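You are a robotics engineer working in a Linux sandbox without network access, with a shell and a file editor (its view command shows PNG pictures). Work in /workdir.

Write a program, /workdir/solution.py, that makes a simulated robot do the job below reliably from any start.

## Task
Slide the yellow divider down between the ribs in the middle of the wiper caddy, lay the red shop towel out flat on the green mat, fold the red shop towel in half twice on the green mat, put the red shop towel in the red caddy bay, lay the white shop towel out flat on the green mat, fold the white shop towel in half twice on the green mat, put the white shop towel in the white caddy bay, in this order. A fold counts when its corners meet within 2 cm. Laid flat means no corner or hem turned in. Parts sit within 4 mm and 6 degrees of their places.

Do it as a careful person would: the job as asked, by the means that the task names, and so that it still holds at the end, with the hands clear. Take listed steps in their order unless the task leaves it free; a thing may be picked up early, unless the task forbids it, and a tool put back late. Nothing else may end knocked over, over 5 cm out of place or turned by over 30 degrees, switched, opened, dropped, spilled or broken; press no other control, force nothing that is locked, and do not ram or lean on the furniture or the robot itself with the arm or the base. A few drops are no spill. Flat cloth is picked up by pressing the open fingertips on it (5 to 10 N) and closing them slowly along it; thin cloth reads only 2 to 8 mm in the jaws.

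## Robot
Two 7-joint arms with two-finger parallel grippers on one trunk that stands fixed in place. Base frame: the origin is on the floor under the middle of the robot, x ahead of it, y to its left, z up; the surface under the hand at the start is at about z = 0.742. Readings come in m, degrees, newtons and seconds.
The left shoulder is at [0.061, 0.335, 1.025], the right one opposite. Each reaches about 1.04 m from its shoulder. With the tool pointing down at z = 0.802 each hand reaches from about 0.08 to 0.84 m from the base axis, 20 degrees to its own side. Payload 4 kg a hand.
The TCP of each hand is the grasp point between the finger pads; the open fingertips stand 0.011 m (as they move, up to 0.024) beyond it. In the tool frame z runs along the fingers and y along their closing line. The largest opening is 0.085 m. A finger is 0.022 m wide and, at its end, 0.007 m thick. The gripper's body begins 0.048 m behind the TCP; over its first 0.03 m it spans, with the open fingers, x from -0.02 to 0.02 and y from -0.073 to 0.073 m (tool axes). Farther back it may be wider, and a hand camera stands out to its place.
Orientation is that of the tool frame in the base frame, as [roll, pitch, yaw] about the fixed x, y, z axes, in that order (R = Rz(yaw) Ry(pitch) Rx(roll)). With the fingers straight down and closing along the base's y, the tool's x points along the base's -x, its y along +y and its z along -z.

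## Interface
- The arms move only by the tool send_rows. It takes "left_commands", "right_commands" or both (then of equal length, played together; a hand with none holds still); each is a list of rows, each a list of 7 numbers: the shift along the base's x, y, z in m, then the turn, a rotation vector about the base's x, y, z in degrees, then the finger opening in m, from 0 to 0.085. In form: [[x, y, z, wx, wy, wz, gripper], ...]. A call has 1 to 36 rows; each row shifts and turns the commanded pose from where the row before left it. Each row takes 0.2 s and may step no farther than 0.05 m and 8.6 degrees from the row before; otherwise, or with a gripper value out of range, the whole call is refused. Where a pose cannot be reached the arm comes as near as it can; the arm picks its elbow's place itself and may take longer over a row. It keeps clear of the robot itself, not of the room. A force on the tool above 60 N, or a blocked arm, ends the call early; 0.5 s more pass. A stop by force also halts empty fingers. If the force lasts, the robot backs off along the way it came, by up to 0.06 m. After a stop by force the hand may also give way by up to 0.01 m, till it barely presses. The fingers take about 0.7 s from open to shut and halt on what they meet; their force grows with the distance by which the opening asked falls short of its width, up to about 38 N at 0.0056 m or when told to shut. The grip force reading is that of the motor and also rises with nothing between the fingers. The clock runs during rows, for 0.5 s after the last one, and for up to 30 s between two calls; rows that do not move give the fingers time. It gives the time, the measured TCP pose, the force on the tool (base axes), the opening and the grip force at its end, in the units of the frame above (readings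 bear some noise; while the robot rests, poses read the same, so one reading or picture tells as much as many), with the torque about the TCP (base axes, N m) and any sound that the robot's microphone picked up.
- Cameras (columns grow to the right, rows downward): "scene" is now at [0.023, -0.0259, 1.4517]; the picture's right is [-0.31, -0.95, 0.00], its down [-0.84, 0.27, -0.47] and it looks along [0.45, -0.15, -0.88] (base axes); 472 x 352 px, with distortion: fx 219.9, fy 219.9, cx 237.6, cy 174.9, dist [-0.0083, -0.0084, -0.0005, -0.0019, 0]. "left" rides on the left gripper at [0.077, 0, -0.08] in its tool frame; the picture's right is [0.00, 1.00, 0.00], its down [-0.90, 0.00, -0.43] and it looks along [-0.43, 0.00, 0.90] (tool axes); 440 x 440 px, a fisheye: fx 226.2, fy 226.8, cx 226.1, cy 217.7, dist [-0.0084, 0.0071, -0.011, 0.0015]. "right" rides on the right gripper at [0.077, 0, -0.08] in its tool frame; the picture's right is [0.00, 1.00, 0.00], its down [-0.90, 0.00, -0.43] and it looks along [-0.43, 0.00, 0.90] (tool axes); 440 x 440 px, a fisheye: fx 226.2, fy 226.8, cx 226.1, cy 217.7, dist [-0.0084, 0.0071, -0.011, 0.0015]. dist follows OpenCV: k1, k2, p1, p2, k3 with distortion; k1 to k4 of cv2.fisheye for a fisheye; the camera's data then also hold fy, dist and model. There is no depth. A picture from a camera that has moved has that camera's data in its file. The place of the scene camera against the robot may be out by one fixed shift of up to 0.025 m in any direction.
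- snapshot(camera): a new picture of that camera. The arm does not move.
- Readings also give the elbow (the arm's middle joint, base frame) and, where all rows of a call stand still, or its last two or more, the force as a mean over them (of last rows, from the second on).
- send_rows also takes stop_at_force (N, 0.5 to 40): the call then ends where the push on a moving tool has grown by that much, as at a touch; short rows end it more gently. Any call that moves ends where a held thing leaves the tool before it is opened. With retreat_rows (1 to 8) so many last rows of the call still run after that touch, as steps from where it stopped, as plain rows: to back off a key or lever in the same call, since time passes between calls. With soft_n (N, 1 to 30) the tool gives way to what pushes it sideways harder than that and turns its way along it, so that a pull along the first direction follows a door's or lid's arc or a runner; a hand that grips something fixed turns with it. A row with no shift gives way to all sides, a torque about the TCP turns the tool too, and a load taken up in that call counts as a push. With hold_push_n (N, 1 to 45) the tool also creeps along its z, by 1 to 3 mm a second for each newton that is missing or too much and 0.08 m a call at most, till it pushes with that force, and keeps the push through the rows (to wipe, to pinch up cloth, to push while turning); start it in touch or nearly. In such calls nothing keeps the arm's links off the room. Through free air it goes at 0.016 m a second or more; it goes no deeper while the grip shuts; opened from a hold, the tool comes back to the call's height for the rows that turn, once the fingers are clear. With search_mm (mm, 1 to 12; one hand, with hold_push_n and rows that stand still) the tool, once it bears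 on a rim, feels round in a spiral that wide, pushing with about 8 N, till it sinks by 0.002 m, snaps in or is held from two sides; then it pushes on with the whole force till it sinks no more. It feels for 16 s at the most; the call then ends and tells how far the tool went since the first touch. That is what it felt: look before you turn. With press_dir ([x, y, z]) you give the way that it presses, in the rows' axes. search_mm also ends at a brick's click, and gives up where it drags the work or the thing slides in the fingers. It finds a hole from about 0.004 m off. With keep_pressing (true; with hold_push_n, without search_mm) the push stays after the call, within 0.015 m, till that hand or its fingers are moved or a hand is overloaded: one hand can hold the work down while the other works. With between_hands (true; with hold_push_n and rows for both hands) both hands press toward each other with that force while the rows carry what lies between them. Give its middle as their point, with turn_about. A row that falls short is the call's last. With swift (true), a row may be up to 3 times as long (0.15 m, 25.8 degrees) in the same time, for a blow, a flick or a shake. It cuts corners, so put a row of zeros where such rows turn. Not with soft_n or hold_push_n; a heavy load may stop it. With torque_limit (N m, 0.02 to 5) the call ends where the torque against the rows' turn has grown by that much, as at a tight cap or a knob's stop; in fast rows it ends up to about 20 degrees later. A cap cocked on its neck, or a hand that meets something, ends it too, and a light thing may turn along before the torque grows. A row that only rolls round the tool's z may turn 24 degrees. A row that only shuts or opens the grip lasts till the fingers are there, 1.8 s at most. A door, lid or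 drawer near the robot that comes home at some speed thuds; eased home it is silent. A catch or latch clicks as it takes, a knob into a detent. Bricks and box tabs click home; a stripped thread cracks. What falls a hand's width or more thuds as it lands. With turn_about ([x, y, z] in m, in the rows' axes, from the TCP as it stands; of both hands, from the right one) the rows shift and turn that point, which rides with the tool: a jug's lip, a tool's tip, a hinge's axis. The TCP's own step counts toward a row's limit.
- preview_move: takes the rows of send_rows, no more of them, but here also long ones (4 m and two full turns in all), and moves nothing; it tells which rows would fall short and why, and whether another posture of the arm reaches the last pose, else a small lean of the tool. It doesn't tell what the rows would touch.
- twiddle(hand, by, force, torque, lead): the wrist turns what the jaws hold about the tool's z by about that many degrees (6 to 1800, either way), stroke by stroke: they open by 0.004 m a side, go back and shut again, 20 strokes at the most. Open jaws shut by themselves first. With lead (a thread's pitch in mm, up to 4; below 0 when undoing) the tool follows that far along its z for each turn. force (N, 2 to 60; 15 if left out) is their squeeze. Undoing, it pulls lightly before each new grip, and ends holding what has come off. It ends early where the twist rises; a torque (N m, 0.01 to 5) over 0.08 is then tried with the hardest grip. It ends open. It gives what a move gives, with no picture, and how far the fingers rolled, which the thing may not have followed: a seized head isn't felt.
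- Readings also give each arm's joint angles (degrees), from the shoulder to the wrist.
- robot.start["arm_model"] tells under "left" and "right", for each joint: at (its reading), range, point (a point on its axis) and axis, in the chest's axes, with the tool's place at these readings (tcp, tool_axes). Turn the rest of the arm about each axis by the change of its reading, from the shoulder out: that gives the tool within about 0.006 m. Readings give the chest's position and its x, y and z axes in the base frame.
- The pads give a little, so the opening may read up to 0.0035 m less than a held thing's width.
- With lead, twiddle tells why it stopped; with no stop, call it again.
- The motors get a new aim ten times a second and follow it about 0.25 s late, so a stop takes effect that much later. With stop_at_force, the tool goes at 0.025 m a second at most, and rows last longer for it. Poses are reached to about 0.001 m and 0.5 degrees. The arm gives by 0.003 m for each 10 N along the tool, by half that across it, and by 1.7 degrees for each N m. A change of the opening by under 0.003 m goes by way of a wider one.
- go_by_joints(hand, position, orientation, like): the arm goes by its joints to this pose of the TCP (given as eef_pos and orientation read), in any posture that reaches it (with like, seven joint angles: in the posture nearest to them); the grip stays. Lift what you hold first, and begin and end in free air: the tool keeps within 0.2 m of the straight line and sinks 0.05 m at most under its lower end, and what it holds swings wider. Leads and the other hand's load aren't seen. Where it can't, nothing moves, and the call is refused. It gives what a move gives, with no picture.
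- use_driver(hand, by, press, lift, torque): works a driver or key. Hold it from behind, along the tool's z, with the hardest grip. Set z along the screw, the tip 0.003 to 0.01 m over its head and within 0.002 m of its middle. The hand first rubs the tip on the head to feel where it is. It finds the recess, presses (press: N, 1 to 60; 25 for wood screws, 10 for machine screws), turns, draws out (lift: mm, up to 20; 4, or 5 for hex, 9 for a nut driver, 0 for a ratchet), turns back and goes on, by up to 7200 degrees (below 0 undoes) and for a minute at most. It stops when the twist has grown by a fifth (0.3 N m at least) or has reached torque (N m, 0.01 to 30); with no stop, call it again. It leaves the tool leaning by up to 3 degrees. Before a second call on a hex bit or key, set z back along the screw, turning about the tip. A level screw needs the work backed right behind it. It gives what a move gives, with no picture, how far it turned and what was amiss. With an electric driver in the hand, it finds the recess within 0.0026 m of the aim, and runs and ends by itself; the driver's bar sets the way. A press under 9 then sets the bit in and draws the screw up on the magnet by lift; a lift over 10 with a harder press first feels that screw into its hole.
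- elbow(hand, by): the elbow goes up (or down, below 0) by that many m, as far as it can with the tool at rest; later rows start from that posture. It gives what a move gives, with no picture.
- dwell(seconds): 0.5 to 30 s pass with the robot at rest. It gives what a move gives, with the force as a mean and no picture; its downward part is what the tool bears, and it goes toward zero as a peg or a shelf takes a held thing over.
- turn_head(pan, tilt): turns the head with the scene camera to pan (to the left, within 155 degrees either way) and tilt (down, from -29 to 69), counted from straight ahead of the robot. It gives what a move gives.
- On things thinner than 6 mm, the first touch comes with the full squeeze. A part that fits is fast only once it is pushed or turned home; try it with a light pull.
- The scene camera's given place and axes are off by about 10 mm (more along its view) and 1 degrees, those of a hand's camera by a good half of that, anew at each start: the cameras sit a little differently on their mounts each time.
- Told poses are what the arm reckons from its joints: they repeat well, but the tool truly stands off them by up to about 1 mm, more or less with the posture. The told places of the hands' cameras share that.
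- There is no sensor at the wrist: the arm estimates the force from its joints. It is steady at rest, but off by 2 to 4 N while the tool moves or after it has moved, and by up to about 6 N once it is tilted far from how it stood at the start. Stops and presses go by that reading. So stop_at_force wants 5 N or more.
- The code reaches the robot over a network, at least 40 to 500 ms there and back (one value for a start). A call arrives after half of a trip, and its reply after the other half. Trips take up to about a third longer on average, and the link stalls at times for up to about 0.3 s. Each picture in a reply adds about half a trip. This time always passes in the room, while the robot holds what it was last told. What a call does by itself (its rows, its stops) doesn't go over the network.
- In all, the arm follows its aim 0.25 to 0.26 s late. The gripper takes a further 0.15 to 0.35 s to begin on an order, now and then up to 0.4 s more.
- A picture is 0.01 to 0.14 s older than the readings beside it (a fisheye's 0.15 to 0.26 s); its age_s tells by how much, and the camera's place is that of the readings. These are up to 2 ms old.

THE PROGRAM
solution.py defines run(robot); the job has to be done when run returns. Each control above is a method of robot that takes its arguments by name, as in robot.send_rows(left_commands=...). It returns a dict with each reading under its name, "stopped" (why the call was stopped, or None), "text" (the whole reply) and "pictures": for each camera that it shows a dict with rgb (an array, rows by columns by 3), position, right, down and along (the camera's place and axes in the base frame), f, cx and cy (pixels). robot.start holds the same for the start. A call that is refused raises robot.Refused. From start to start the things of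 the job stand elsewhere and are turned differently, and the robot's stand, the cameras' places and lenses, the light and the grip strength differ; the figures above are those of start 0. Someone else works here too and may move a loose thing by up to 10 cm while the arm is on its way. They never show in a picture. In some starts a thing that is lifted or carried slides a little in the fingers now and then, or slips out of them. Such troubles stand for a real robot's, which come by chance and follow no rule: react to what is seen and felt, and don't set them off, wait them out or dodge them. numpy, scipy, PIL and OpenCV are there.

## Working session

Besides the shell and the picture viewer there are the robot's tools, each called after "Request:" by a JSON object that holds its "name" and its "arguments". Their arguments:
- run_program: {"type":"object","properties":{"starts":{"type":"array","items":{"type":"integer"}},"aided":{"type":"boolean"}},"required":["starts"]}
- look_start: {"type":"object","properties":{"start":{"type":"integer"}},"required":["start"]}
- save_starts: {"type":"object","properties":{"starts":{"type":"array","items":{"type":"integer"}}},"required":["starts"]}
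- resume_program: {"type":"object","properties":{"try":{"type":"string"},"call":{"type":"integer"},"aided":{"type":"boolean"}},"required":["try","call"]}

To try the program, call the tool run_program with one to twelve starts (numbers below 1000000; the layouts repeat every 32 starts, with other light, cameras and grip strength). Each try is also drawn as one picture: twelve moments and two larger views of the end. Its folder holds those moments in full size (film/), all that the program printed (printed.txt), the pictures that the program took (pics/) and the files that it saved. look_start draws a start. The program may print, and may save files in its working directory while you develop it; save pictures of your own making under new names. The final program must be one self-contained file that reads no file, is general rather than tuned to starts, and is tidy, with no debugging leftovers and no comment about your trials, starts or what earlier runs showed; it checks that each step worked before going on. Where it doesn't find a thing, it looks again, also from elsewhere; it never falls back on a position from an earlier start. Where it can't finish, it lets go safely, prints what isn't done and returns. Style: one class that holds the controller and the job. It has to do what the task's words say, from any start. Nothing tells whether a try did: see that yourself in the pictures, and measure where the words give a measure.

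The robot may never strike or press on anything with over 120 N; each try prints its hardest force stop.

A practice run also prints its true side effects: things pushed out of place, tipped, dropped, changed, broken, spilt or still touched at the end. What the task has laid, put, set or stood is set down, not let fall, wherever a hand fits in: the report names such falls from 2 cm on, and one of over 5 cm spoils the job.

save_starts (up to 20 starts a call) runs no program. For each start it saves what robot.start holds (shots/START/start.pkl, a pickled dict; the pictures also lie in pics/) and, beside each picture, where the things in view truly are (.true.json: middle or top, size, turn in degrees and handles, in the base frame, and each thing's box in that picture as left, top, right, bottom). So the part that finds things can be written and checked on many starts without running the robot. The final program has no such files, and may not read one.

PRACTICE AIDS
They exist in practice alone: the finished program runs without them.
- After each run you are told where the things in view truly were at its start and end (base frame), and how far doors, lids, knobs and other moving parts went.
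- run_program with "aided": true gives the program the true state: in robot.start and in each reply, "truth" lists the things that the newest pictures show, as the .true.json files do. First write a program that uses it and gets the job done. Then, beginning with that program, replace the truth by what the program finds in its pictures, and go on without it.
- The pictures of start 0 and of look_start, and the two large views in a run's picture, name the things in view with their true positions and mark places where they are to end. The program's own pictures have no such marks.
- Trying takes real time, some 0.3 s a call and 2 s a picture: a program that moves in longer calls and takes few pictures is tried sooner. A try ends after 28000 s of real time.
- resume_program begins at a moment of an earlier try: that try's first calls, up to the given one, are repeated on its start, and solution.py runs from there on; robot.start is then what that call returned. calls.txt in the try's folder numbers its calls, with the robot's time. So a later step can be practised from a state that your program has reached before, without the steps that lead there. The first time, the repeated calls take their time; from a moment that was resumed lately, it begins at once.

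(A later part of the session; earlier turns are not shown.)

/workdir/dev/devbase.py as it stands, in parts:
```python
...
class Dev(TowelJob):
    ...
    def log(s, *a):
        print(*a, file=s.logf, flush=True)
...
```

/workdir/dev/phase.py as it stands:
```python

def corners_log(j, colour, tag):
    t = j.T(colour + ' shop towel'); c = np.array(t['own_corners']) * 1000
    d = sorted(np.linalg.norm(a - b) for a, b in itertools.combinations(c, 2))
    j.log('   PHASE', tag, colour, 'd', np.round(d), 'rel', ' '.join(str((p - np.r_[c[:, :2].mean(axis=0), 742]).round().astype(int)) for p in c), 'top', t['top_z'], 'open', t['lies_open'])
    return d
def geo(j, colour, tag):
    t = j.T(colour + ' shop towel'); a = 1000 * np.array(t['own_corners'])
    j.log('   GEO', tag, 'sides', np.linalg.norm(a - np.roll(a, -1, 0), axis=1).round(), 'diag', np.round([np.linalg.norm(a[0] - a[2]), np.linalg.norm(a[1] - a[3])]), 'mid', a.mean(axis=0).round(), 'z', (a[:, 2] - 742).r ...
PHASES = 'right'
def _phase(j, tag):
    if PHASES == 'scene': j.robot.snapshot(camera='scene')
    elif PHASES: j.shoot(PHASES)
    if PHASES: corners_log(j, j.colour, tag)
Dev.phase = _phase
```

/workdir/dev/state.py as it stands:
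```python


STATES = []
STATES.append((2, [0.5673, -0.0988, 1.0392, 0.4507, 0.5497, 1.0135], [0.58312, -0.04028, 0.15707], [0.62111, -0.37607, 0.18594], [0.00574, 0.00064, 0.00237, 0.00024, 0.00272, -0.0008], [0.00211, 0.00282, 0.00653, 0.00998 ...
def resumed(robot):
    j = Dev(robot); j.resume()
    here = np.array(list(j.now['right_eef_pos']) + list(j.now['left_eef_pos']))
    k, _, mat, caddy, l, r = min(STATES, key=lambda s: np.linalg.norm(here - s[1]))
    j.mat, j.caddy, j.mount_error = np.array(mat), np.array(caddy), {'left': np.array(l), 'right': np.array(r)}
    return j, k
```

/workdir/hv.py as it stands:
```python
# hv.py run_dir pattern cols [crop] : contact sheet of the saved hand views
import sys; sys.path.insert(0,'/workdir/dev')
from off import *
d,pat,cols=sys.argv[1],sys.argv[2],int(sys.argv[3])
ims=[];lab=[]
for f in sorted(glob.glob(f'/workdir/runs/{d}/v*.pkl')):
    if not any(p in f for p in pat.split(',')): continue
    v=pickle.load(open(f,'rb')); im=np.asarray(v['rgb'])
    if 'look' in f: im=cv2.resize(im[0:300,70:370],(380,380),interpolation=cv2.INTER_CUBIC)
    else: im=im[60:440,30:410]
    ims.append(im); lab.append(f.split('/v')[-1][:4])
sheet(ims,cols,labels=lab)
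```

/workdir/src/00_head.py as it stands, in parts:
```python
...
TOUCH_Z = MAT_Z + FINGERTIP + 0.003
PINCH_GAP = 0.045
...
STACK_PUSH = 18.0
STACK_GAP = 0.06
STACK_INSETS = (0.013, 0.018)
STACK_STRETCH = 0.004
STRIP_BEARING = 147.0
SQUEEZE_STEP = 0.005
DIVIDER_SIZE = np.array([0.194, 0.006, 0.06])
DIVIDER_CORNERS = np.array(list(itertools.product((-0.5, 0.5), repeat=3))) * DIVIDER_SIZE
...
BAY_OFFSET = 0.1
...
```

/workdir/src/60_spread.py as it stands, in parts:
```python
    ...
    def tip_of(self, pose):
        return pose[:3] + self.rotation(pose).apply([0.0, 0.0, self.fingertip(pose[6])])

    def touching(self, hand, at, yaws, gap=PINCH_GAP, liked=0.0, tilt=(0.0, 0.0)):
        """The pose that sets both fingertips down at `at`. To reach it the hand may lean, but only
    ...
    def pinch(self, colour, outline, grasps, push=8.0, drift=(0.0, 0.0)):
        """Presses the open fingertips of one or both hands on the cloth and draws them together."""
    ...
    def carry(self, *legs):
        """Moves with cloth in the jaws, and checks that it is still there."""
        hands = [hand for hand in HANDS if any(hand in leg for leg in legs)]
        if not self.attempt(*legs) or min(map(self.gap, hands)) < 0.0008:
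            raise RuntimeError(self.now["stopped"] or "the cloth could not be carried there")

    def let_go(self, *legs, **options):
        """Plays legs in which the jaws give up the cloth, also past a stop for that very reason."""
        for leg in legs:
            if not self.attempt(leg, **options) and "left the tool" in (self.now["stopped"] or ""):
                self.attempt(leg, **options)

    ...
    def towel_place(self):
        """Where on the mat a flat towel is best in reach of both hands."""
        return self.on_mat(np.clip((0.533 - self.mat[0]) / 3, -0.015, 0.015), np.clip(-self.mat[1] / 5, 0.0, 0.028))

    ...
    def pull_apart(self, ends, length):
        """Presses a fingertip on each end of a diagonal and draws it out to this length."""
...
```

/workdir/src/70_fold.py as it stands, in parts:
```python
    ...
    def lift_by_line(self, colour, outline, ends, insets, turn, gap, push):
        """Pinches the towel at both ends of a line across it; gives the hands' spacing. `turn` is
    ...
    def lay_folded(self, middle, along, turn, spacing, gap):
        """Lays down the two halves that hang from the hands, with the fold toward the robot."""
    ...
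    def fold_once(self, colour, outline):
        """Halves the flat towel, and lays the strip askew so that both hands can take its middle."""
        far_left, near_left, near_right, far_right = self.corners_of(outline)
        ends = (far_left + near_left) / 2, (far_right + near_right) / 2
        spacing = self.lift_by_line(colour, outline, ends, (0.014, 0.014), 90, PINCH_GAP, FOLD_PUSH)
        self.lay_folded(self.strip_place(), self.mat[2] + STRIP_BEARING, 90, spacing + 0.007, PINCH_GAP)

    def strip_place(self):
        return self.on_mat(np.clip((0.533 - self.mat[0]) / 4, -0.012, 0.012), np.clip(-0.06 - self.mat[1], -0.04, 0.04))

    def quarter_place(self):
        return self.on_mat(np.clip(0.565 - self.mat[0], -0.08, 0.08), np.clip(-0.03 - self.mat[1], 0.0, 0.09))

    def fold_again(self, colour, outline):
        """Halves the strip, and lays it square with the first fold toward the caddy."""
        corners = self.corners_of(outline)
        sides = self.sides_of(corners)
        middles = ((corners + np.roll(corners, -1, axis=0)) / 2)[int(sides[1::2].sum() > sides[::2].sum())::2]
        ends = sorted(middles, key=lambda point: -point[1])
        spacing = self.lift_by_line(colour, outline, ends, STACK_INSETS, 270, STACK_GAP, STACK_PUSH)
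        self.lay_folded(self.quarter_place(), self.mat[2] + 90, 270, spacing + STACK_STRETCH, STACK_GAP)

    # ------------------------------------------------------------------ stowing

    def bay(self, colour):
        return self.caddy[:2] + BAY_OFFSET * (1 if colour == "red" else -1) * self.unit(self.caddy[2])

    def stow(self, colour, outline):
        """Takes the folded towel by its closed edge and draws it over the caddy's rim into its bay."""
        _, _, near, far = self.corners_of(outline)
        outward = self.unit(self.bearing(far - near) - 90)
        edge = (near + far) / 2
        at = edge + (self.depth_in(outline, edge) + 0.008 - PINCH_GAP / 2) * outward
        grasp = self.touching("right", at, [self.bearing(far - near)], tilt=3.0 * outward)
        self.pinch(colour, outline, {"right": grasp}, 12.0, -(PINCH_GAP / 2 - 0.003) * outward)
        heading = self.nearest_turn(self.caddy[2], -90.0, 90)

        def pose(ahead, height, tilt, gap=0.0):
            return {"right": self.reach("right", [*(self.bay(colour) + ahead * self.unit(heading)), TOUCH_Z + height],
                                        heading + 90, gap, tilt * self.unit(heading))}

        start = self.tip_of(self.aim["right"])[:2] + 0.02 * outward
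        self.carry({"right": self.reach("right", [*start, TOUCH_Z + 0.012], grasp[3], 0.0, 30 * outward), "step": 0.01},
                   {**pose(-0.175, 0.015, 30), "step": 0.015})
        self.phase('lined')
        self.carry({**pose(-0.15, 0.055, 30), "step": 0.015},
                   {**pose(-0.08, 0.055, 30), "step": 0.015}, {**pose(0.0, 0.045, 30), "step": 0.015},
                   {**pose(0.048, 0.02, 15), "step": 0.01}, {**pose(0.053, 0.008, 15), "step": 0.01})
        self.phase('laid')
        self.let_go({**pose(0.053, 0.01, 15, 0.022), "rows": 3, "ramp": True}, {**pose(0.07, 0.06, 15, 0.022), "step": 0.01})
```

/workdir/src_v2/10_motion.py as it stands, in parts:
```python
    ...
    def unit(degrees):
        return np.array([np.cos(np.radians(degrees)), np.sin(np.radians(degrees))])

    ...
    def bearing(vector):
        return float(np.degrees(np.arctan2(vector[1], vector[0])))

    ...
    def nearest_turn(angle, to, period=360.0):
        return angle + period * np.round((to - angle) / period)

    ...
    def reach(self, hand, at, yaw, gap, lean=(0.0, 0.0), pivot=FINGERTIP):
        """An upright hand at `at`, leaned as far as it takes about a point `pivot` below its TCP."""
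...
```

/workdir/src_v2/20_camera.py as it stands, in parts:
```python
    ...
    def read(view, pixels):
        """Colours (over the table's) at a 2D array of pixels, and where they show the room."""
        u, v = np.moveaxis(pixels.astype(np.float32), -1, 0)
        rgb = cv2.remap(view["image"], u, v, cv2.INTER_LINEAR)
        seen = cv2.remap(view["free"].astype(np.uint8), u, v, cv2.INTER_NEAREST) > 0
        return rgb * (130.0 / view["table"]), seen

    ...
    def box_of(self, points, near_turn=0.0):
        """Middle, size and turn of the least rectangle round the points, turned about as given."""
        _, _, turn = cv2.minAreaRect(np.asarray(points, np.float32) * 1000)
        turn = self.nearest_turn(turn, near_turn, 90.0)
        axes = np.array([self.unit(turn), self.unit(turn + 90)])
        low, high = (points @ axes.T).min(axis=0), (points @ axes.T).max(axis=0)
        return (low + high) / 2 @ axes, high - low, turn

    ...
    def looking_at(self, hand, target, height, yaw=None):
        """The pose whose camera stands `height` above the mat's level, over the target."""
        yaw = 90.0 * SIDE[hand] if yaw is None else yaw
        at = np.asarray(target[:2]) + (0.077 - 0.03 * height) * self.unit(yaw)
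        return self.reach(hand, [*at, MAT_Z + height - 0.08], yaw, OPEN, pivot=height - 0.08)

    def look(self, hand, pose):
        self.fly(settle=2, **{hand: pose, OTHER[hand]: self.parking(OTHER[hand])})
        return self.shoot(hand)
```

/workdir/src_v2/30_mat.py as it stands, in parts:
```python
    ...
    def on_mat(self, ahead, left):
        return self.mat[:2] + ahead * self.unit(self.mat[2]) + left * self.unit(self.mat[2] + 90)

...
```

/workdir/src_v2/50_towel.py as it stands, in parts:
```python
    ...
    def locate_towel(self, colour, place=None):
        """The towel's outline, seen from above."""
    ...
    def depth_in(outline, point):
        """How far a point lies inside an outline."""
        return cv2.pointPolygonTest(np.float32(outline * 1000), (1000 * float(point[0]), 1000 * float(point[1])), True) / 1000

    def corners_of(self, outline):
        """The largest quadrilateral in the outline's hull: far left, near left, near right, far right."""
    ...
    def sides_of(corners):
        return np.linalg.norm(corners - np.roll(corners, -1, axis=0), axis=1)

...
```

View /workdir/pics/m.png

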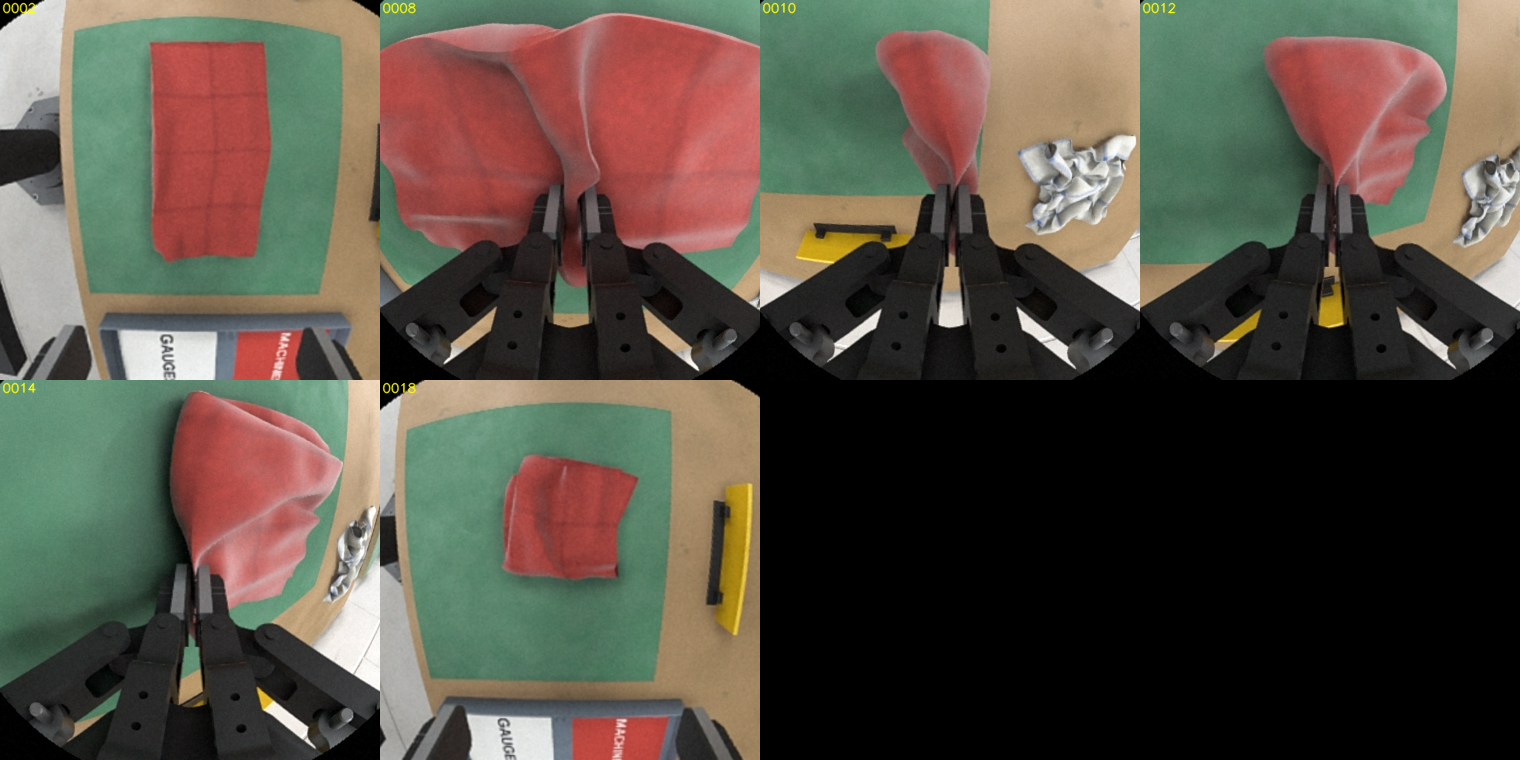

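```bash
cd /workdir; cat runs/029_start2/log.txt | cut -c1-200; cat dev/e19.py; head -3 runs/029_start2/calls.txt
```

```text
[1] t=241.4 fly<look | l3 [0.4498, 0.5501, 1.0117] F=[0.3, -0.3, -1.8] gap=85.1 g=0.1 j7=115 | r3 [0.5684, -0.0979, 1.0419] F=[-0.7, -0.7, -3.0] gap=84.8 g=0.0 j7=58
[2] shoot right look
   TRUTH seen red [[0.418, 0.103, 0.743], [0.435, -0.191, 0.745], [0.724, -0.182, 0.743], [0.712, 0.112, 0.744]] open 0.99 top 0.749
   GEO start sides [294. 289. 294. 294.] diag [418. 411.] mid [572. -40. 744.] z [1. 3. 1. 2.] top 0.749 open 0.99
[4] t=245.5 fly<iron | l16 [0.6855, 0.0844, 0.7984] F=[-1.6, 0.3, -1.9] gap=0.0 g=26.5 j7=63 | r16 [0.4588, -0.1632, 0.7989] F=[0.4, -1.2, -2.1] gap=0.0 g=33.9 j7=52
[5] t=246.9 iron<run | l4 [0.6852, 0.085, 0.7685] F=[-0.6, -0.3, -1.0] gap=0.0 g=26.1 j7=63 | r4 [0.4586, -0.1623, 0.7679] F=[0.3, -1.7, -2.3] gap=0.0 g=33.5 j7=50
[6] t=250.2 iron<run | l14 [0.6964, 0.0922, 0.7685] F=[-3.2, -2.2, 10.1] gap=0.0 g=25.9 j7=64 | r14 [0.452, -0.1715, 0.7673] F=[1.6, 3.4, 8.9] gap=0.0 g=34.1 j7=50
   GEO pulled 0.016 10 sides [298. 295. 298. 298.] diag [409. 431.] mid [575. -40. 746.] z [ 1. 10.  1.  3.] top 0.752 open 1.0
[8] t=251.7 iron<run | l4 [0.6961, 0.0966, 0.7894] F=[-1.3, 0.1, -1.2] gap=0.0 g=26.1 j7=65 | r4 [0.4487, -0.1747, 0.7908] F=[0.2, -0.5, -3.8] gap=0.0 g=33.8 j7=52
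   GEO released sides [290. 289. 297. 291.] diag [403. 423.] mid [576. -35. 743.] z [1. 1. 1. 2.] top 0.748 open 0.98
[10] t=255.8 fly<look | l17 [0.4501, 0.55, 1.0128] F=[-1.3, -0.8, -0.8] gap=85.1 g=0.0 j7=114 | r17 [0.5676, -0.0973, 1.0377] F=[-2.1, -0.2, -3.8] gap=85.1 g=0.1 j7=58
[11] shoot right look
   TRUTH seen red [[0.428, 0.1, 0.743], [0.434, -0.19, 0.743], [0.723, -0.174, 0.743], [0.718, 0.123, 0.744]] open 0.98 top 0.748
[12] t=259.8 fly<pinch | l15 [0.5735, 0.0892, 0.8262] F=[0.1, -0.5, -1.6] gap=45.2 g=0.0 j7=54 | r15 [0.5767, -0.1728, 0.8218] F=[0.2, 1.1, -3.9] gap=45.2 g=0.1 j7=61
[13] shoot left still_there
[14] t=261.7 pinch<fold1 | l6 [0.574, 0.0892, 0.7668] F=[0.3, 0.3, -2.8] gap=45.2 g=0.0 j7=53 | r6 [0.5781, -0.172, 0.7651] F=[-1.6, -1.3, 4.0] gap=45.5 g=0.5 j7=60
[15] t=271.2 squeeze<pinch | l20 [0.576, 0.0883, 0.7685] F=[0.9, 0.8, 9.0] gap=2.0 g=42.0 j7=53 | r20 [0.5793, -0.1707, 0.7677] F=[-2.1, 0.7, 7.8] gap=1.6 g=41.2 j7=60
   PHASE pinched  | l [-128   19    1] [128  31   2] d=256 z=3 | r [-129  -20    4] [128  -8   1] d=257 z=2 spacing 259 top 0.763
[17] t=274.7 carry<fold1 | l14 [0.6713, 0.098, 0.9157] F=[-1.9, 0.2, -0.9] gap=2.0 g=41.8 j7=63 | r14 [0.6698, -0.1632, 0.9151] F=[-0.6, -2.1, -2.3] gap=1.6 g=42.0 j7=67
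   PHASE hanging  | l [ 1 23 18] [ 6 23 19] d=5 z=150 | r [ -2 -12  19] [  3 -13  18] d=5 z=149 spacing 261 top 0.904
[19] t=276.1 fold1<run | l4 [0.6705, 0.1029, 0.92] F=[-0.1, 0.5, -2.3] gap=2.0 g=41.8 j7=64 | r4 [0.6722, -0.1667, 0.921] F=[-1.3, -0.8, -4.6] gap=1.6 g=41.9 j7=67
   PHASE stretched  | l [-1 18 24] [ 6 19 22] d=7 z=154 | r [-8 -7 24] [ 1 -8 25] d=9 z=155 spacing 269 top 0.91
[21] t=278.8 carry<fold1 | l9 [0.5791, 0.1022, 0.8414] F=[-0.8, 0.0, -1.9] gap=2.0 g=42.0 j7=45 | r9 [0.5805, -0.1653, 0.8425] F=[-0.9, 1.1, -1.8] gap=1.6 g=41.3 j7=50
   PHASE half  | l [73 18  1] [82 19  2] d=9 z=76 | r [ 73 -10   1] [76 -8  1] d=4 z=77 spacing 267 top 0.832
[23] t=281.0 carry<fold1 | l8 [0.5103, 0.1023, 0.7706] F=[-1.2, -1.9, -3.7] gap=2.0 g=41.6 j7=15 | r8 [0.5124, -0.166, 0.7712] F=[-0.1, 0.2, -1.0] gap=1.6 g=41.1 j7=28
   PHASE laid  | l [128  18   1] [130  22   2] d=5 z=8 | r [124 -11   1] [127  -8   1] d=4 z=8 spacing 268 top 0.763
[25] t=282.8 let_go<fold1 | l3 [0.5106, 0.1024, 0.7735] F=[-0.7, -2.9, -3.8] gap=19.6 g=0.0 j7=15 | r3 [0.5122, -0.1658, 0.7745] F=[-0.7, 0.6, -3.5] gap=20.0 g=0.0 j7=28
[26] t=284.1 let_go<fold1 | l4 [0.4844, 0.1027, 0.8044] F=[-0.3, -2.6, -2.6] gap=19.6 g=0.1 j7=16 | r4 [0.4856, -0.1656, 0.8049] F=[-0.8, -0.7, -3.5] gap=20.0 g=0.0 j7=28
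   PHASE withdrawn  | l [154  17   1] [156  21   2] d=5 z=42 | r [152 -11   1] [154  -8   1] d=4 z=42 spacing 268 top 0.758
[28] t=288.1 fly<look | l16 [0.4498, 0.5511, 1.0124] F=[-1.1, -0.4, -2.8] gap=85.1 g=0.0 j7=121 | r16 [0.5686, -0.0975, 1.0427] F=[-1.9, 0.8, -2.1] gap=85.1 g=0.0 j7=63
[29] shoot right look
   TRUTH seen red [[0.65, 0.12, 0.743], [0.649, -0.177, 0.743], [0.651, -0.174, 0.743], [0.652, 0.124, 0.744]] open 0.51 top 0.758

def run(robot):
    j, k = resumed(robot)
    j.colour = colour = 'red'
    try:
        o = j.locate_towel(colour, j.towel_place()); geo(j, colour, 'start')
        j.smooth(j.corners_of(o)[[1, 3]])
        o = j.locate_towel(colour, j.towel_place()); geo(j, colour, 'long')
        j.smooth(j.corners_of(o)[[0, 2]])
        o = j.locate_towel(colour, j.towel_place()); geo(j, colour, 'short')
        j.fold_once(colour, o)
        o = j.locate_towel(colour, j.strip_place()); corners_log(j, colour, 'F1')
        j.fold_again(colour, o)
        o = j.locate_towel(colour, j.quarter_place()); corners_log(j, colour, 'F2')
        j.stow(colour, o)
        j.look('right', j.looking_at('right', j.bay(colour), 0.25)); corners_log(j, colour, 'stowed')
    except Exception:
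        j.log(traceback.format_exc())
1 2.8 s go_by_joints
2 5.2 s go_by_joints
3 9.0 s send_rows
```

```bash
cd /workdir; cat runs/030_start2/log.txt | cut -c1-240 | tail -n 60
```

```text
[16] t=274.8 smooth<run | l8 [0.6668, 0.038, 0.7681] F=[-2.1, 1.4, 5.8] gap=0.0 g=34.1 j7=58 | r8 [0.5165, -0.1361, 0.7682] F=[-1.0, -1.4, -2.0] gap=0.0 g=33.0 j7=52
[17] t=279.6 smooth<run | r21 [0.4255, -0.2445, 0.7659] F=[3.6, 6.0, 5.7] gap=0.0 g=33.6 j7=56
[18] t=280.6 smooth<run | r2 [0.4211, -0.2482, 0.7807] F=[0.1, 0.4, -3.0] gap=0.0 g=32.8 j7=57
[19] t=284.9 fly<look | l19 [0.4509, 0.5496, 1.0129] F=[0.7, 0.7, -2.6] gap=85.1 g=0.1 j7=114 | r19 [0.5686, -0.0983, 1.0413] F=[-2.9, -1.4, -6.0] gap=85.1 g=0.0 j7=57
[20] shoot right look
[21] t=286.8 fly<look | l5 [0.4511, 0.5493, 1.0129] F=[0.7, 1.3, -3.2] gap=85.1 g=0.0 j7=114 | r5 [0.6385, -0.0487, 1.042] F=[-0.1, -0.1, -3.3] gap=85.1 g=0.1 j7=59
[22] shoot right look
   TRUTH seen red [[0.488, 0.139, 0.743], [0.514, -0.135, 0.744], [0.773, -0.115, 0.741], [0.774, 0.179, 0.748]] open 0.85 top 0.761
   GEO short sides [275. 260. 294. 289.] diag [382. 408.] mid [637.  17. 744.] z [ 1.  2. -1.  6.] top 0.761 open 0.85
[23] t=290.5 fly<pinch | l15 [0.6358, 0.1368, 0.8258] F=[1.0, 1.0, -1.5] gap=45.2 g=0.0 j7=61 | r15 [0.6452, -0.1103, 0.8257] F=[0.0, 0.8, -2.1] gap=45.2 g=0.0 j7=61
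[24] shoot left still_there
[25] t=292.4 pinch<lift_by_line | l6 [0.6355, 0.1368, 0.7666] F=[-1.2, 0.2, -1.9] gap=45.2 g=0.0 j7=60 | r6 [0.6457, -0.1096, 0.7656] F=[0.5, -1.0, -3.0] gap=45.2 g=0.0 j7=60
[26] t=300.2 squeeze<pinch | l20 [0.6377, 0.1359, 0.7685] F=[0.8, -0.4, 7.9] gap=2.0 g=42.1 j7=60 | r20 [0.6483, -0.1082, 0.7676] F=[0.6, 1.9, 7.5] gap=2.0 g=42.0 j7=60
[27] t=301.5 carry<lift_by_line | l4 [0.6355, 0.137, 0.8405] F=[0.8, 0.0, -2.5] gap=2.0 g=41.3 j7=61 | r4 [0.6455, -0.1101, 0.8394] F=[0.0, 1.2, -2.5] gap=2.0 g=42.2 j7=61
[28] t=304.3 carry<lay_folded | l11 [0.5166, 0.0894, 0.9262] F=[-1.8, 0.6, -1.2] gap=2.0 g=41.9 j7=4 | r11 [0.7269, -0.0485, 0.9243] F=[0.2, -0.3, -3.7] gap=2.0 g=41.9 j7=118
[29] shoot right _phase
   PHASE hanging red d [ 12.  55. 287. 296. 297. 307.] rel [-128   83   26] [108 -96  10] [140 -65  44] [-120   77   31] top 0.914 open 0.13
[30] t=308.4 carry<lay_folded | l17 [0.4294, -0.0454, 0.7717] F=[0.0, -0.6, -3.2] gap=2.0 g=41.8 j7=-38 | r17 [0.6427, -0.1824, 0.7715] F=[2.1, 0.9, -2.9] gap=2.0 g=42.0 j7=127
[31] shoot right _phase
   PHASE laid red d [ 10.  30. 295. 299. 302. 307.] rel [-128   85    1] [133 -67   1] [121 -94   1] [-125   76    4] top 0.762 open 0.5
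[32] t=310.1 let_go<lay_folded | l3 [0.4297, -0.045, 0.7756] F=[-0.1, 0.5, -3.7] gap=20.3 g=0.1 j7=-38 | r3 [0.6423, -0.1824, 0.7749] F=[0.1, 0.9, -1.2] gap=20.9 g=0.0 j7=127
[33] t=311.7 let_go<lay_folded | l5 [0.4149, -0.0696, 0.8085] F=[-1.0, -1.0, -4.1] gap=20.3 g=0.1 j7=-38 | r5 [0.6273, -0.2059, 0.8076] F=[0.5, -1.2, -4.1] gap=20.9 g=0.2 j7=128
[34] t=316.4 fly<look | l20 [0.4498, 0.5505, 1.0131] F=[0.1, -1.0, -2.0] gap=85.1 g=0.0 j7=112 | r20 [0.5717, -0.1257, 1.0411] F=[-2.7, -0.9, -2.0] gap=85.1 g=0.0 j7=58
[35] shoot right look
   TRUTH seen red [[0.478, 0.097, 0.743], [0.739, -0.055, 0.743], [0.727, -0.081, 0.743], [0.481, 0.089, 0.745]] open 0.51 top 0.756
   PHASE F1 red d [  9.  29. 295. 299. 302. 306.] rel [-128   84    1] [133 -68   1] [121 -94   1] [-125   76    3] top 0.756 open 0.51
[36] t=323.0 fly<pinch | l29 [0.6036, 0.009, 0.8246] F=[0.1, 0.9, -1.2] gap=60.5 g=0.0 j7=-86 | r29 [0.5486, -0.0898, 0.8238] F=[-1.3, 1.1, -2.4] gap=60.5 g=0.0 j7=-130
[37] shoot left still_there
[38] t=324.9 pinch<lift_by_line | l6 [0.6026, 0.0103, 0.7641] F=[-1.4, 0.8, -0.6] gap=60.5 g=0.3 j7=-86 | r6 [0.5486, -0.0897, 0.7631] F=[0.1, -0.7, -1.8] gap=60.5 g=0.0 j7=-128
[39] t=327.5 squeeze<pinch | l24 [0.6066, 0.0082, 0.7663] F=[-1.7, 0.5, 0.8] gap=49.7 g=1.0 j7=-86 | r24 [0.5518, -0.0884, 0.7651] F=[-0.8, -1.0, 0.3] gap=47.2 g=0.4 j7=-128 !! stopped in row 8 (left hand): the held thing left the tool; the
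[40] t=333.6 squeeze<pinch | l4 [0.6076, 0.0075, 0.7692] F=[-1.6, -0.1, 4.6] gap=9.5 g=39.6 j7=-85 | r4 [0.5525, -0.088, 0.7676] F=[-1.5, -1.5, 4.2] gap=2.9 g=9.2 j7=-128
[41] t=335.8 squeeze<pinch | r4 [0.5524, -0.0879, 0.768] F=[-1.6, 0.3, -1.9] gap=2.3 g=41.9 j7=-128
[42] t=337.3 carry<lift_by_line | l4 [0.6062, 0.0089, 0.8456] F=[-1.5, -0.9, -1.4] gap=9.5 g=39.6 j7=-86 | r4 [0.5511, -0.0881, 0.8441] F=[-0.5, 0.2, -3.4] gap=2.3 g=41.9 j7=-130
[43] t=339.7 carry<lay_folded | l9 [0.6604, 0.0294, 0.9169] F=[-1.9, -1.1, -1.9] gap=9.5 g=40.1 j7=-111 | r9 [0.6619, -0.0887, 0.9174] F=[-0.8, 0.2, -5.0] gap=2.3 g=42.1 j7=-105
[44] shoot right _phase
   PHASE hanging red d [16. 39. 45. 49. 53. 56.] rel [-32 -12   1] [17 -6  5] [20 -6 21] [-5 24 30] top 0.918 open 0.09
[45] t=345.4 carry<lay_folded | l17 [0.5069, 0.0296, 0.7703] F=[0.4, -1.6, -4.8] gap=10.1 g=40.4 j7=-62 | r17 [0.5085, -0.0876, 0.772] F=[-0.6, 1.5, -0.3] gap=2.3 g=42.2 j7=-117
[46] shoot right _phase
   PHASE laid red d [17. 20. 32. 32. 35. 51.] rel [-10  -9   1] [ 21 -10   7] [ 6 -2 10] [-18  22   1] top 0.774 open 0.26
[47] t=347.1 let_go<lay_folded | l3 [0.5075, 0.0296, 0.7732] F=[-0.2, -1.8, -3.9] gap=20.0 g=0.0 j7=-63 | r3 [0.5089, -0.0891, 0.7745] F=[0.0, 0.0, -2.9] gap=20.9 g=0.0 j7=-117
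[48] t=349.2 let_go<lay_folded | l5 [0.4795, 0.0292, 0.8068] F=[0.7, -0.9, -4.8] gap=21.2 g=0.0 j7=-70 | r5 [0.4804, -0.089, 0.8076] F=[0.6, -1.1, -3.0] gap=20.9 g=0.0 j7=-116
[49] t=355.8 fly<look | l30 [0.4486, 0.5518, 1.0111] F=[-1.2, -0.2, -2.1] gap=85.1 g=0.1 j7=135 | r30 [0.5639, -0.0939, 1.0401] F=[-1.6, 0.0, -2.1] gap=85.1 g=0.1 j7=59
[50] shoot right look
   TRUTH seen red [[0.635, 0.0, 0.743], [0.667, -0.003, 0.748], [0.652, 0.006, 0.752], [0.626, 0.031, 0.743]] open 0.28 top 0.775
   PHASE F2 red d [18. 20. 32. 33. 37. 53.] rel [-10  -8   1] [ 22 -12   6] [ 7 -2 10] [-19  22   1] top 0.775 open 0.28
[51] t=359.2 fly<pinch | l13 [0.4494, 0.5504, 1.0124] F=[0.1, 1.0, -1.6] gap=85.1 g=0.1 j7=135 | r13 [0.5684, -0.1092, 0.8264] F=[-0.3, 0.3, -3.6] gap=45.2 g=0.1 j7=126
[52] shoot right still_there
[53] t=361.1 pinch<stow | r6 [0.5685, -0.1088, 0.766] F=[-0.4, 1.5, -1.7] gap=45.2 g=0.0 j7=125
[54] t=366.1 squeeze<pinch | r20 [0.5767, -0.0908, 0.7679] F=[-2.1, -5.7, 12.4] gap=8.8 g=31.1 j7=124
[55] t=370.0 carry<stow | r16 [0.7212, -0.2122, 0.7757] F=[0.8, -0.6, -2.4] gap=2.3 g=41.9 j7=170
[56] shoot right _phase
   PHASE lined red d [14. 29. 35. 37. 54. 59.] rel [-12  -9   1] [24 -5 -1] [16 -8  9] [-28  23   1] top 0.779 open 0.26
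[57] t=375.0 carry<stow | r22 [0.7211, -0.4336, 0.7787] F=[1.4, 0.1, 4.1] gap=2.3 g=41.7 j7=172
[58] shoot right _phase
   PHASE laid red d [10. 17. 23. 50. 54. 70.] rel [ 24 -11   3] [10 -4  3] [ 2 -9  6] [-36  25   3] top 0.782 open 0.27
[59] t=378.1 let_go<stow | r3 [0.721, -0.4349, 0.7775] F=[0.2, -0.1, -3.5] gap=21.6 g=0.1 j7=173
[60] t=379.9 let_go<stow | r6 [0.7206, -0.451, 0.8276] F=[0.2, -0.5, -3.1] gap=21.6 g=0.2 j7=175
[61] t=383.9 fly<look | l17 [0.4494, 0.5504, 1.0123] F=[0.2, 0.7, -1.6] gap=85.1 g=0.0 j7=135 | r17 [0.7209, -0.4449, 0.9118] F=[-1.6, 1.2, -3.2] gap=84.8 g=0.0 j7=79
[62] shoot right look
   PHASE stowed red d [10. 17. 23. 50. 54. 70.] rel [ 24 -12   3] [10 -4  3] [ 2 -9  6] [-36  25   3] top 0.77 open 0.3
```

```bash
cd /workdir; cp -r src src_v3; python3 - <<'E'
p='src/70_fold.py'
s=open(p).read()
a=s.index("    def quarter_place(self):")
s=s[:a]+'''    def quarter_place(self):
        return self.on_mat(np.clip(0.61 - self.mat[0], -0.07, 0.07), np.clip(0.03 - self.mat[1], 0.0, 0.085))

    def fold_again(self, colour, outline):
        """Halves the strip, and lays it askew with the new fold toward the caddy."""
        corners = self.corners_of(outline)
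        sides = self.sides_of(corners)
        middles = ((corners + np.roll(corners, -1, axis=0)) / 2)[int(sides[1::2].sum() > sides[::2].sum())::2]
        ends = sorted(middles, key=lambda point: -point[1])
        spacing = self.lift_by_line(colour, outline, ends, STACK_INSETS, 270, STACK_GAP, STACK_PUSH)
        self.lay_folded(self.quarter_place(), self.mat[2] + QUARTER_BEARING, 270, spacing + STACK_STRETCH, STACK_GAP)

    # ------------------------------------------------------------------ stowing

    def bay(self, colour):
        return self.caddy[:2] + BAY_OFFSET * (1 if colour == "red" else -1) * self.unit(self.caddy[2])

    def stow(self, colour, outline):
        """Takes the folded towel by its last fold and draws it over the caddy's rim into its bay."""
        middle, size, turn = self.box_of(outline, self.mat[2] + QUARTER_BEARING - 270)
        outward = self.unit(turn)
        edge = middle + size[0] / 2 * outward
        at = edge + (self.depth_in(outline, edge) + 0.008 - PINCH_GAP / 2) * outward
        grasp = self.touching("right", at, [turn + 90], tilt=3.0 * outward)
        self.pinch(colour, outline, {"right": grasp}, 12.0, -(PINCH_GAP / 2 - 0.003) * outward)
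        heading = self.nearest_turn(self.caddy[2], -90.0, 90)

        def pose(at, way, height, tilt, gap=0.0):
            return {"right": self.reach("right", [*at, TOUCH_Z + height], way + 90, gap, tilt * self.unit(way))}

        def over_bay(ahead, *rest):
            return pose(self.bay(colour) + ahead * self.unit(heading), heading, *rest)

        start = self.tip_of(self.aim["right"])[:2] + 0.02 * outward
        legs = [{**pose(start, turn, 0.012, 30), "step": 0.01}]
        for point in np.linspace(start, self.bay(colour) - 0.175 * self.unit(heading), 9)[1:]:
            turn = self.nearest_turn(self.bearing(point - middle), turn)
            middle = point - 0.08 * self.unit(turn)
            legs.append({**pose(point, turn, 0.012, 30), "step": 0.015})
        self.carry(*legs)
        self.phase('lined')
        self.carry({**over_bay(-0.15, 0.055, 30), "step": 0.015},
                   {**over_bay(-0.08, 0.055, 30), "step": 0.015}, {**over_bay(0.0, 0.045, 30), "step": 0.015},
                   {**over_bay(0.048, 0.02, 15), "step": 0.01}, {**over_bay(0.053, 0.008, 15), "step": 0.01})
        self.phase('laid')
        self.let_go({**over_bay(0.053, 0.01, 15, 0.022), "rows": 3, "ramp": True},
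                    {**over_bay(0.07, 0.06, 15, 0.022), "step": 0.01})
'''
open(p,'w').write(s)
p='src/00_head.py'
s=open(p).read()
s=s.replace("STRIP_BEARING = 147.0\n","STRIP_BEARING = 147.0\nQUARTER_BEARING = 128.0\n")
open(p,'w').write(s)
E
cat > dev/e20.py <<'E'

def run(robot):
    j, k = resumed(robot)
    j.colour = colour = 'red'
    try:
        o = j.locate_towel(colour, j.towel_place()); geo(j, colour, 'start')
        c = j.corners_of(o)
        j.log('diags', np.linalg.norm(c[0] - c[2]), np.linalg.norm(c[1] - c[3]))
        j.pull_apart(c[[0, 2]] if np.linalg.norm(c[0] - c[2]) < np.linalg.norm(c[1] - c[3]) else c[[1, 3]], 0.428)
        o = j.locate_towel(colour, j.towel_place()); geo(j, colour, 'short')
        j.fold_once(colour, o)
        o = j.locate_towel(colour, j.strip_place()); corners_log(j, colour, 'F1')
        j.fold_again(colour, o)
        o = j.locate_towel(colour, j.quarter_place()); corners_log(j, colour, 'F2')
        j.stow(colour, o)
        j.look('right', j.looking_at('right', j.bay(colour), 0.25)); corners_log(j, colour, 'stowed')
    except Exception:
        j.log(traceback.format_exc())
E
./mk.sh dev/state.py dev/phase.py dev/e20.py
```

```text
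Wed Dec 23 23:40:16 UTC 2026
```

Request:
{"name": "resume_program", "arguments": {"try": "015_start2", "call": 91, "aided": true}}

```text
start 2: the program ran to its end; ended at 356 s after 49 calls; force stops 0; side effects: none; picture: runs/032_start2/film.png
truly, at the start (base frame, m): yellow divider middle [0.848, -0.038, 0.774], turned -89.0 degrees; red shop towel middle [0.525, 0.362, 0.754], its own corners [[0.45, 0.425, 0.747], [0.475, 0.34, 0.766], [0.622, 0.301, 0.741], [0.58, 0.447, 0.741]], 27% lying open; green mat top [0.583, -0.04, 0.742], turned -90.0 degrees; red caddy bay top [0.72, -0.375, 0.744], turned -90.0 degrees; white shop towel middle [0.758, 0.326, 0.751], its own corners [[0.697, 0.214, 0.742], [0.844, 0.247, 0.741], [0.828, 0.402, 0.74], [0.708, 0.394, 0.759]], 33% lying open; white caddy bay top [0.52, -0.375, 0.744], turned -90.0 degrees; wiper caddy middle [0.62, -0.375, 0.762], turned -90.0 degrees
truly, at the end (base frame, m): yellow divider middle [0.848, -0.038, 0.774], turned -89.0 degrees; red shop towel middle [0.723, -0.377, 0.749], its own corners [[0.653, -0.295, 0.745], [0.675, -0.293, 0.747], [0.638, -0.325, 0.745], [0.654, -0.309, 0.745]], 28% lying open; green mat top [0.583, -0.04, 0.742], turned -90.0 degrees; red caddy bay top [0.72, -0.378, 0.744], turned -90.0 degrees; white shop towel middle [0.758, 0.326, 0.751], its own corners [[0.701, 0.207, 0.741], [0.844, 0.247, 0.741], [0.828, 0.402, 0.74], [0.707, 0.394, 0.76]], 34% lying open; white caddy bay top [0.52, -0.376, 0.744], turned -90.0 degrees; wiper caddy middle [0.62, -0.377, 0.762], turned -90.0 degrees
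```

```bash
cd /workdir; d=$(ls runs | tail -n 1); cut -c1-230 runs/$d/log.txt | grep -v 'fly<look\|shoot'; python3 hv.py $d phase,look 4
```

```text
   TRUTH seen red [[0.418, 0.103, 0.743], [0.435, -0.191, 0.745], [0.724, -0.182, 0.743], [0.712, 0.112, 0.744]] open 0.99 top 0.749
   GEO start sides [294. 289. 294. 294.] diag [418. 411.] mid [572. -40. 744.] z [1. 3. 1. 2.] top 0.749 open 0.99
diags 0.40563566943150947 0.4124906052783477
[3] t=245.5 fly<pull_apart | l16 [0.6877, 0.0861, 0.7933] F=[-1.7, -0.6, -1.5] gap=0.0 g=26.4 j7=64 | r16 [0.4581, -0.1654, 0.7931] F=[1.1, -1.7, -2.0] gap=0.0 g=34.2 j7=52
[4] t=246.7 pull_apart<run | l3 [0.6869, 0.0861, 0.7685] F=[-0.3, 0.5, -2.1] gap=0.0 g=25.8 j7=63 | r3 [0.4575, -0.1652, 0.7686] F=[1.2, -0.8, -2.3] gap=0.0 g=34.2 j7=51
[5] t=249.2 pull_apart<run | l10 [0.6964, 0.0932, 0.7683] F=[-3.6, -0.4, 7.1] gap=0.0 g=26.1 j7=64 | r10 [0.4515, -0.173, 0.7672] F=[3.4, 4.6, 7.7] gap=0.0 g=34.0 j7=51
[6] t=250.8 pull_apart<run | l5 [0.694, 0.0935, 0.795] F=[-0.7, -0.3, -1.8] gap=0.0 g=26.4 j7=64 | r5 [0.4501, -0.1738, 0.796] F=[-0.2, 0.4, -2.9] gap=0.0 g=33.8 j7=52
   TRUTH seen red [[0.425, 0.102, 0.743], [0.433, -0.191, 0.744], [0.725, -0.177, 0.743], [0.717, 0.12, 0.744]] open 0.98 top 0.748
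   GEO short sides [293. 292. 297. 293.] diag [410. 421.] mid [575. -36. 744.] z [1. 2. 1. 2.] top 0.748 open 0.98
[9] t=258.7 fly<pinch | l15 [0.572, 0.0914, 0.8257] F=[0.5, 0.6, -2.3] gap=45.2 g=0.0 j7=54 | r15 [0.579, -0.1765, 0.8254] F=[-0.2, -0.7, -2.6] gap=45.2 g=0.1 j7=62
[11] t=260.6 pinch<lift_by_line | l6 [0.5721, 0.0912, 0.7664] F=[-0.4, 0.0, 0.3] gap=45.2 g=0.0 j7=53 | r6 [0.5795, -0.1766, 0.7659] F=[-1.3, -0.4, -2.1] gap=45.2 g=0.0 j7=61
[12] t=265.8 squeeze<pinch | l13 [0.5744, 0.0896, 0.7683] F=[0.4, 0.5, 8.5] gap=2.0 g=41.4 j7=52 | r13 [0.5811, -0.1757, 0.7676] F=[-1.7, -1.5, 6.8] gap=2.0 g=41.6 j7=61
[13] t=266.7 let_go<squeeze | l2 [0.5739, 0.0899, 0.7684] F=[1.6, 0.0, 2.7] gap=2.0 g=41.4 j7=52 | r2 [0.5807, -0.176, 0.7676] F=[0.5, 0.8, 2.9] gap=2.0 g=41.8 j7=61
[14] t=268.1 carry<lift_by_line | l4 [0.5723, 0.0907, 0.8461] F=[0.6, -0.6, -1.0] gap=2.0 g=41.7 j7=54 | r4 [0.5787, -0.1763, 0.8445] F=[-1.4, -0.8, -4.9] gap=2.0 g=41.9 j7=62
[15] t=271.1 carry<lay_folded | l12 [0.5096, 0.0951, 0.9249] F=[0.4, 0.2, -2.1] gap=2.0 g=41.8 j7=3 | r12 [0.7329, -0.0547, 0.9222] F=[-3.0, 0.4, -3.5] gap=2.0 g=41.3 j7=118
   PHASE hanging red d [  4.   9. 294. 297. 297. 300.] rel [-128   80   28] [122 -82  20] [128 -78  25] [-124   80   29] top 0.912 open 0.11
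[17] t=275.3 carry<lay_folded | l17 [0.4223, -0.0398, 0.7708] F=[0.2, -1.5, -4.0] gap=2.0 g=41.8 j7=-39 | r17 [0.6482, -0.1879, 0.7682] F=[0.5, -1.0, -2.6] gap=2.0 g=41.8 j7=127
   PHASE laid red d [  2.   2. 297. 298. 298. 299.] rel [-126   80    1] [126 -79   1] [126 -81   1] [-126   81    3] top 0.76 open 0.52
[19] t=277.1 let_go<lay_folded | l3 [0.4223, -0.0395, 0.7742] F=[0.8, -0.5, -3.3] gap=21.2 g=0.0 j7=-39 | r3 [0.6517, -0.1879, 0.7756] F=[0.8, -1.5, -2.9] gap=20.9 g=0.0 j7=127
[20] t=278.7 let_go<lay_folded | l5 [0.4066, -0.0631, 0.807] F=[0.2, -0.5, -3.5] gap=21.2 g=0.0 j7=-39 | r5 [0.6365, -0.2119, 0.8083] F=[-0.5, 0.6, -2.8] gap=20.9 g=0.1 j7=129
   TRUTH seen red [[0.482, 0.09, 0.743], [0.733, -0.069, 0.743], [0.732, -0.071, 0.744], [0.482, 0.091, 0.744]] open 0.52 top 0.758
   PHASE F1 red d [  1.   2. 297. 297. 298. 298.] rel [-125   80    1] [126 -79   1] [125 -81   2] [-125   81    2] top 0.758 open 0.52
[23] t=290.1 fly<pinch | l29 [0.609, 0.0063, 0.8228] F=[0.0, -1.0, -3.3] gap=59.9 g=0.1 j7=-84 | r29 [0.5462, -0.0956, 0.8244] F=[-0.3, 0.9, -2.9] gap=59.9 g=0.0 j7=-132
[25] t=291.9 pinch<lift_by_line | l6 [0.6078, 0.0079, 0.7641] F=[-0.5, 1.8, 0.6] gap=60.5 g=0.6 j7=-83 | r6 [0.5468, -0.0937, 0.7664] F=[-0.7, -2.9, 1.9] gap=59.9 g=0.5 j7=-130
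[26] t=305.1 squeeze<pinch | l16 [0.6102, 0.006, 0.769] F=[-5.8, 1.6, 18.0] gap=4.9 g=6.0 j7=-83 | r16 [0.5491, -0.0907, 0.7678] F=[-1.4, 0.8, 18.3] gap=2.9 g=42.2 j7=-130
[27] t=306.7 let_go<squeeze | l2 [0.6086, 0.0067, 0.7692] F=[-3.3, 0.2, 11.4] gap=2.0 g=41.9 j7=-83 | r2 [0.5482, -0.0911, 0.7679] F=[1.7, 0.9, 5.5] gap=2.9 g=41.9 j7=-130
[28] t=308.1 carry<lift_by_line | l4 [0.6079, 0.0078, 0.8401] F=[-2.6, -0.4, -3.0] gap=2.0 g=41.6 j7=-84 | r4 [0.5458, -0.0935, 0.8413] F=[0.5, -0.3, -2.3] gap=2.9 g=41.9 j7=-132
[29] t=311.4 carry<lay_folded | l14 [0.648, 0.1381, 0.9089] F=[-0.1, -2.2, -1.8] gap=2.0 g=41.7 j7=-134 | r14 [0.7178, 0.0403, 0.9167] F=[-2.6, 0.4, -1.7] gap=2.9 g=41.8 j7=-79
   PHASE hanging red d [20. 25. 26. 29. 33. 41.] rel [-6 -4  7] [ 18 -12   8] [ 6 13 26] [-18   3  22] top 0.911 open 0.08
[31] t=315.5 carry<lay_folded | l17 [0.5283, 0.0425, 0.7723] F=[0.5, -4.0, -4.0] gap=2.0 g=42.1 j7=-158 | r17 [0.6047, -0.0522, 0.776] F=[-2.3, 1.8, 2.0] gap=2.9 g=42.1 j7=-58
   PHASE laid red d [10. 12. 22. 23. 29. 38.] rel [4 7 1] [20 -9  2] [-7  2  2] [-17  -1   1] top 0.773 open 0.26
[33] t=316.8 let_go<lay_folded | l3 [0.5272, 0.0442, 0.774] F=[-0.2, -1.5, -4.2] gap=21.2 g=0.1 j7=-157 | r3 [0.6042, -0.0553, 0.7753] F=[0.8, -1.2, -2.8] gap=20.9 g=0.0 j7=-58
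[34] t=318.3 let_go<lay_folded | l5 [0.5051, 0.0269, 0.8074] F=[-0.4, 0.2, -2.4] gap=21.2 g=0.1 j7=-159 | r5 [0.5808, -0.0703, 0.8086] F=[1.1, -0.8, -2.7] gap=20.9 g=0.1 j7=-58
   TRUTH seen red [[0.644, 0.125, 0.743], [0.66, 0.109, 0.744], [0.632, 0.119, 0.744], [0.624, 0.117, 0.743]] open 0.29 top 0.764
   PHASE F2 red d [ 8. 13. 22. 23. 30. 37.] rel [4 8 1] [20 -8  2] [-8  2  2] [-16   0   1] top 0.764 open 0.29
[37] t=328.4 fly<pinch | l8 [0.4493, 0.5501, 1.011] F=[-0.2, -0.3, -1.3] gap=84.8 g=0.0 j7=123 | r8 [0.5689, -0.0164, 0.8276] F=[-1.8, -1.0, -2.0] gap=45.2 g=0.0 j7=72
[39] t=330.3 pinch<stow | r6 [0.5708, -0.016, 0.7657] F=[-2.0, -0.7, -3.4] gap=45.2 g=0.1 j7=70
[40] t=333.5 squeeze<pinch | r13 [0.5882, -0.0043, 0.768] F=[-4.0, -3.6, 12.8] gap=5.9 g=13.0 j7=72
[41] t=335.0 let_go<squeeze | r2 [0.5879, -0.0046, 0.7681] F=[-3.6, -2.8, 6.3] gap=2.3 g=42.1 j7=72
[42] t=342.8 carry<stow | r30 [0.7252, -0.2117, 0.771] F=[0.0, -0.6, -4.1] gap=2.3 g=42.2 j7=39
   PHASE lined red d [ 6. 19. 25. 25. 36. 41.] rel [-8  7  1] [12 22  3] [ -1 -17   1] [ -2 -11   1] top 0.774 open 0.27
[44] t=348.2 carry<stow | r23 [0.7218, -0.434, 0.7699] F=[0.4, -0.5, -0.5] gap=2.3 g=42.3 j7=28
   PHASE laid red d [14. 22. 24. 27. 35. 50.] rel [-2 11  3] [20 13  6] [-17 -21   3] [-1 -3  3] top 0.775 open 0.26
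[46] t=350.0 let_go<stow | r3 [0.7209, -0.4359, 0.7775] F=[0.4, -0.9, -3.5] gap=21.6 g=0.0 j7=28
[47] t=351.7 let_go<stow | r6 [0.7207, -0.4525, 0.8278] F=[0.6, -0.8, -4.2] gap=21.6 g=0.0 j7=27
   PHASE stowed red d [14. 22. 23. 26. 34. 49.] rel [-2 10  3] [20 12  5] [-17 -20   3] [-1 -4  3] top 0.769 open 0.28
```

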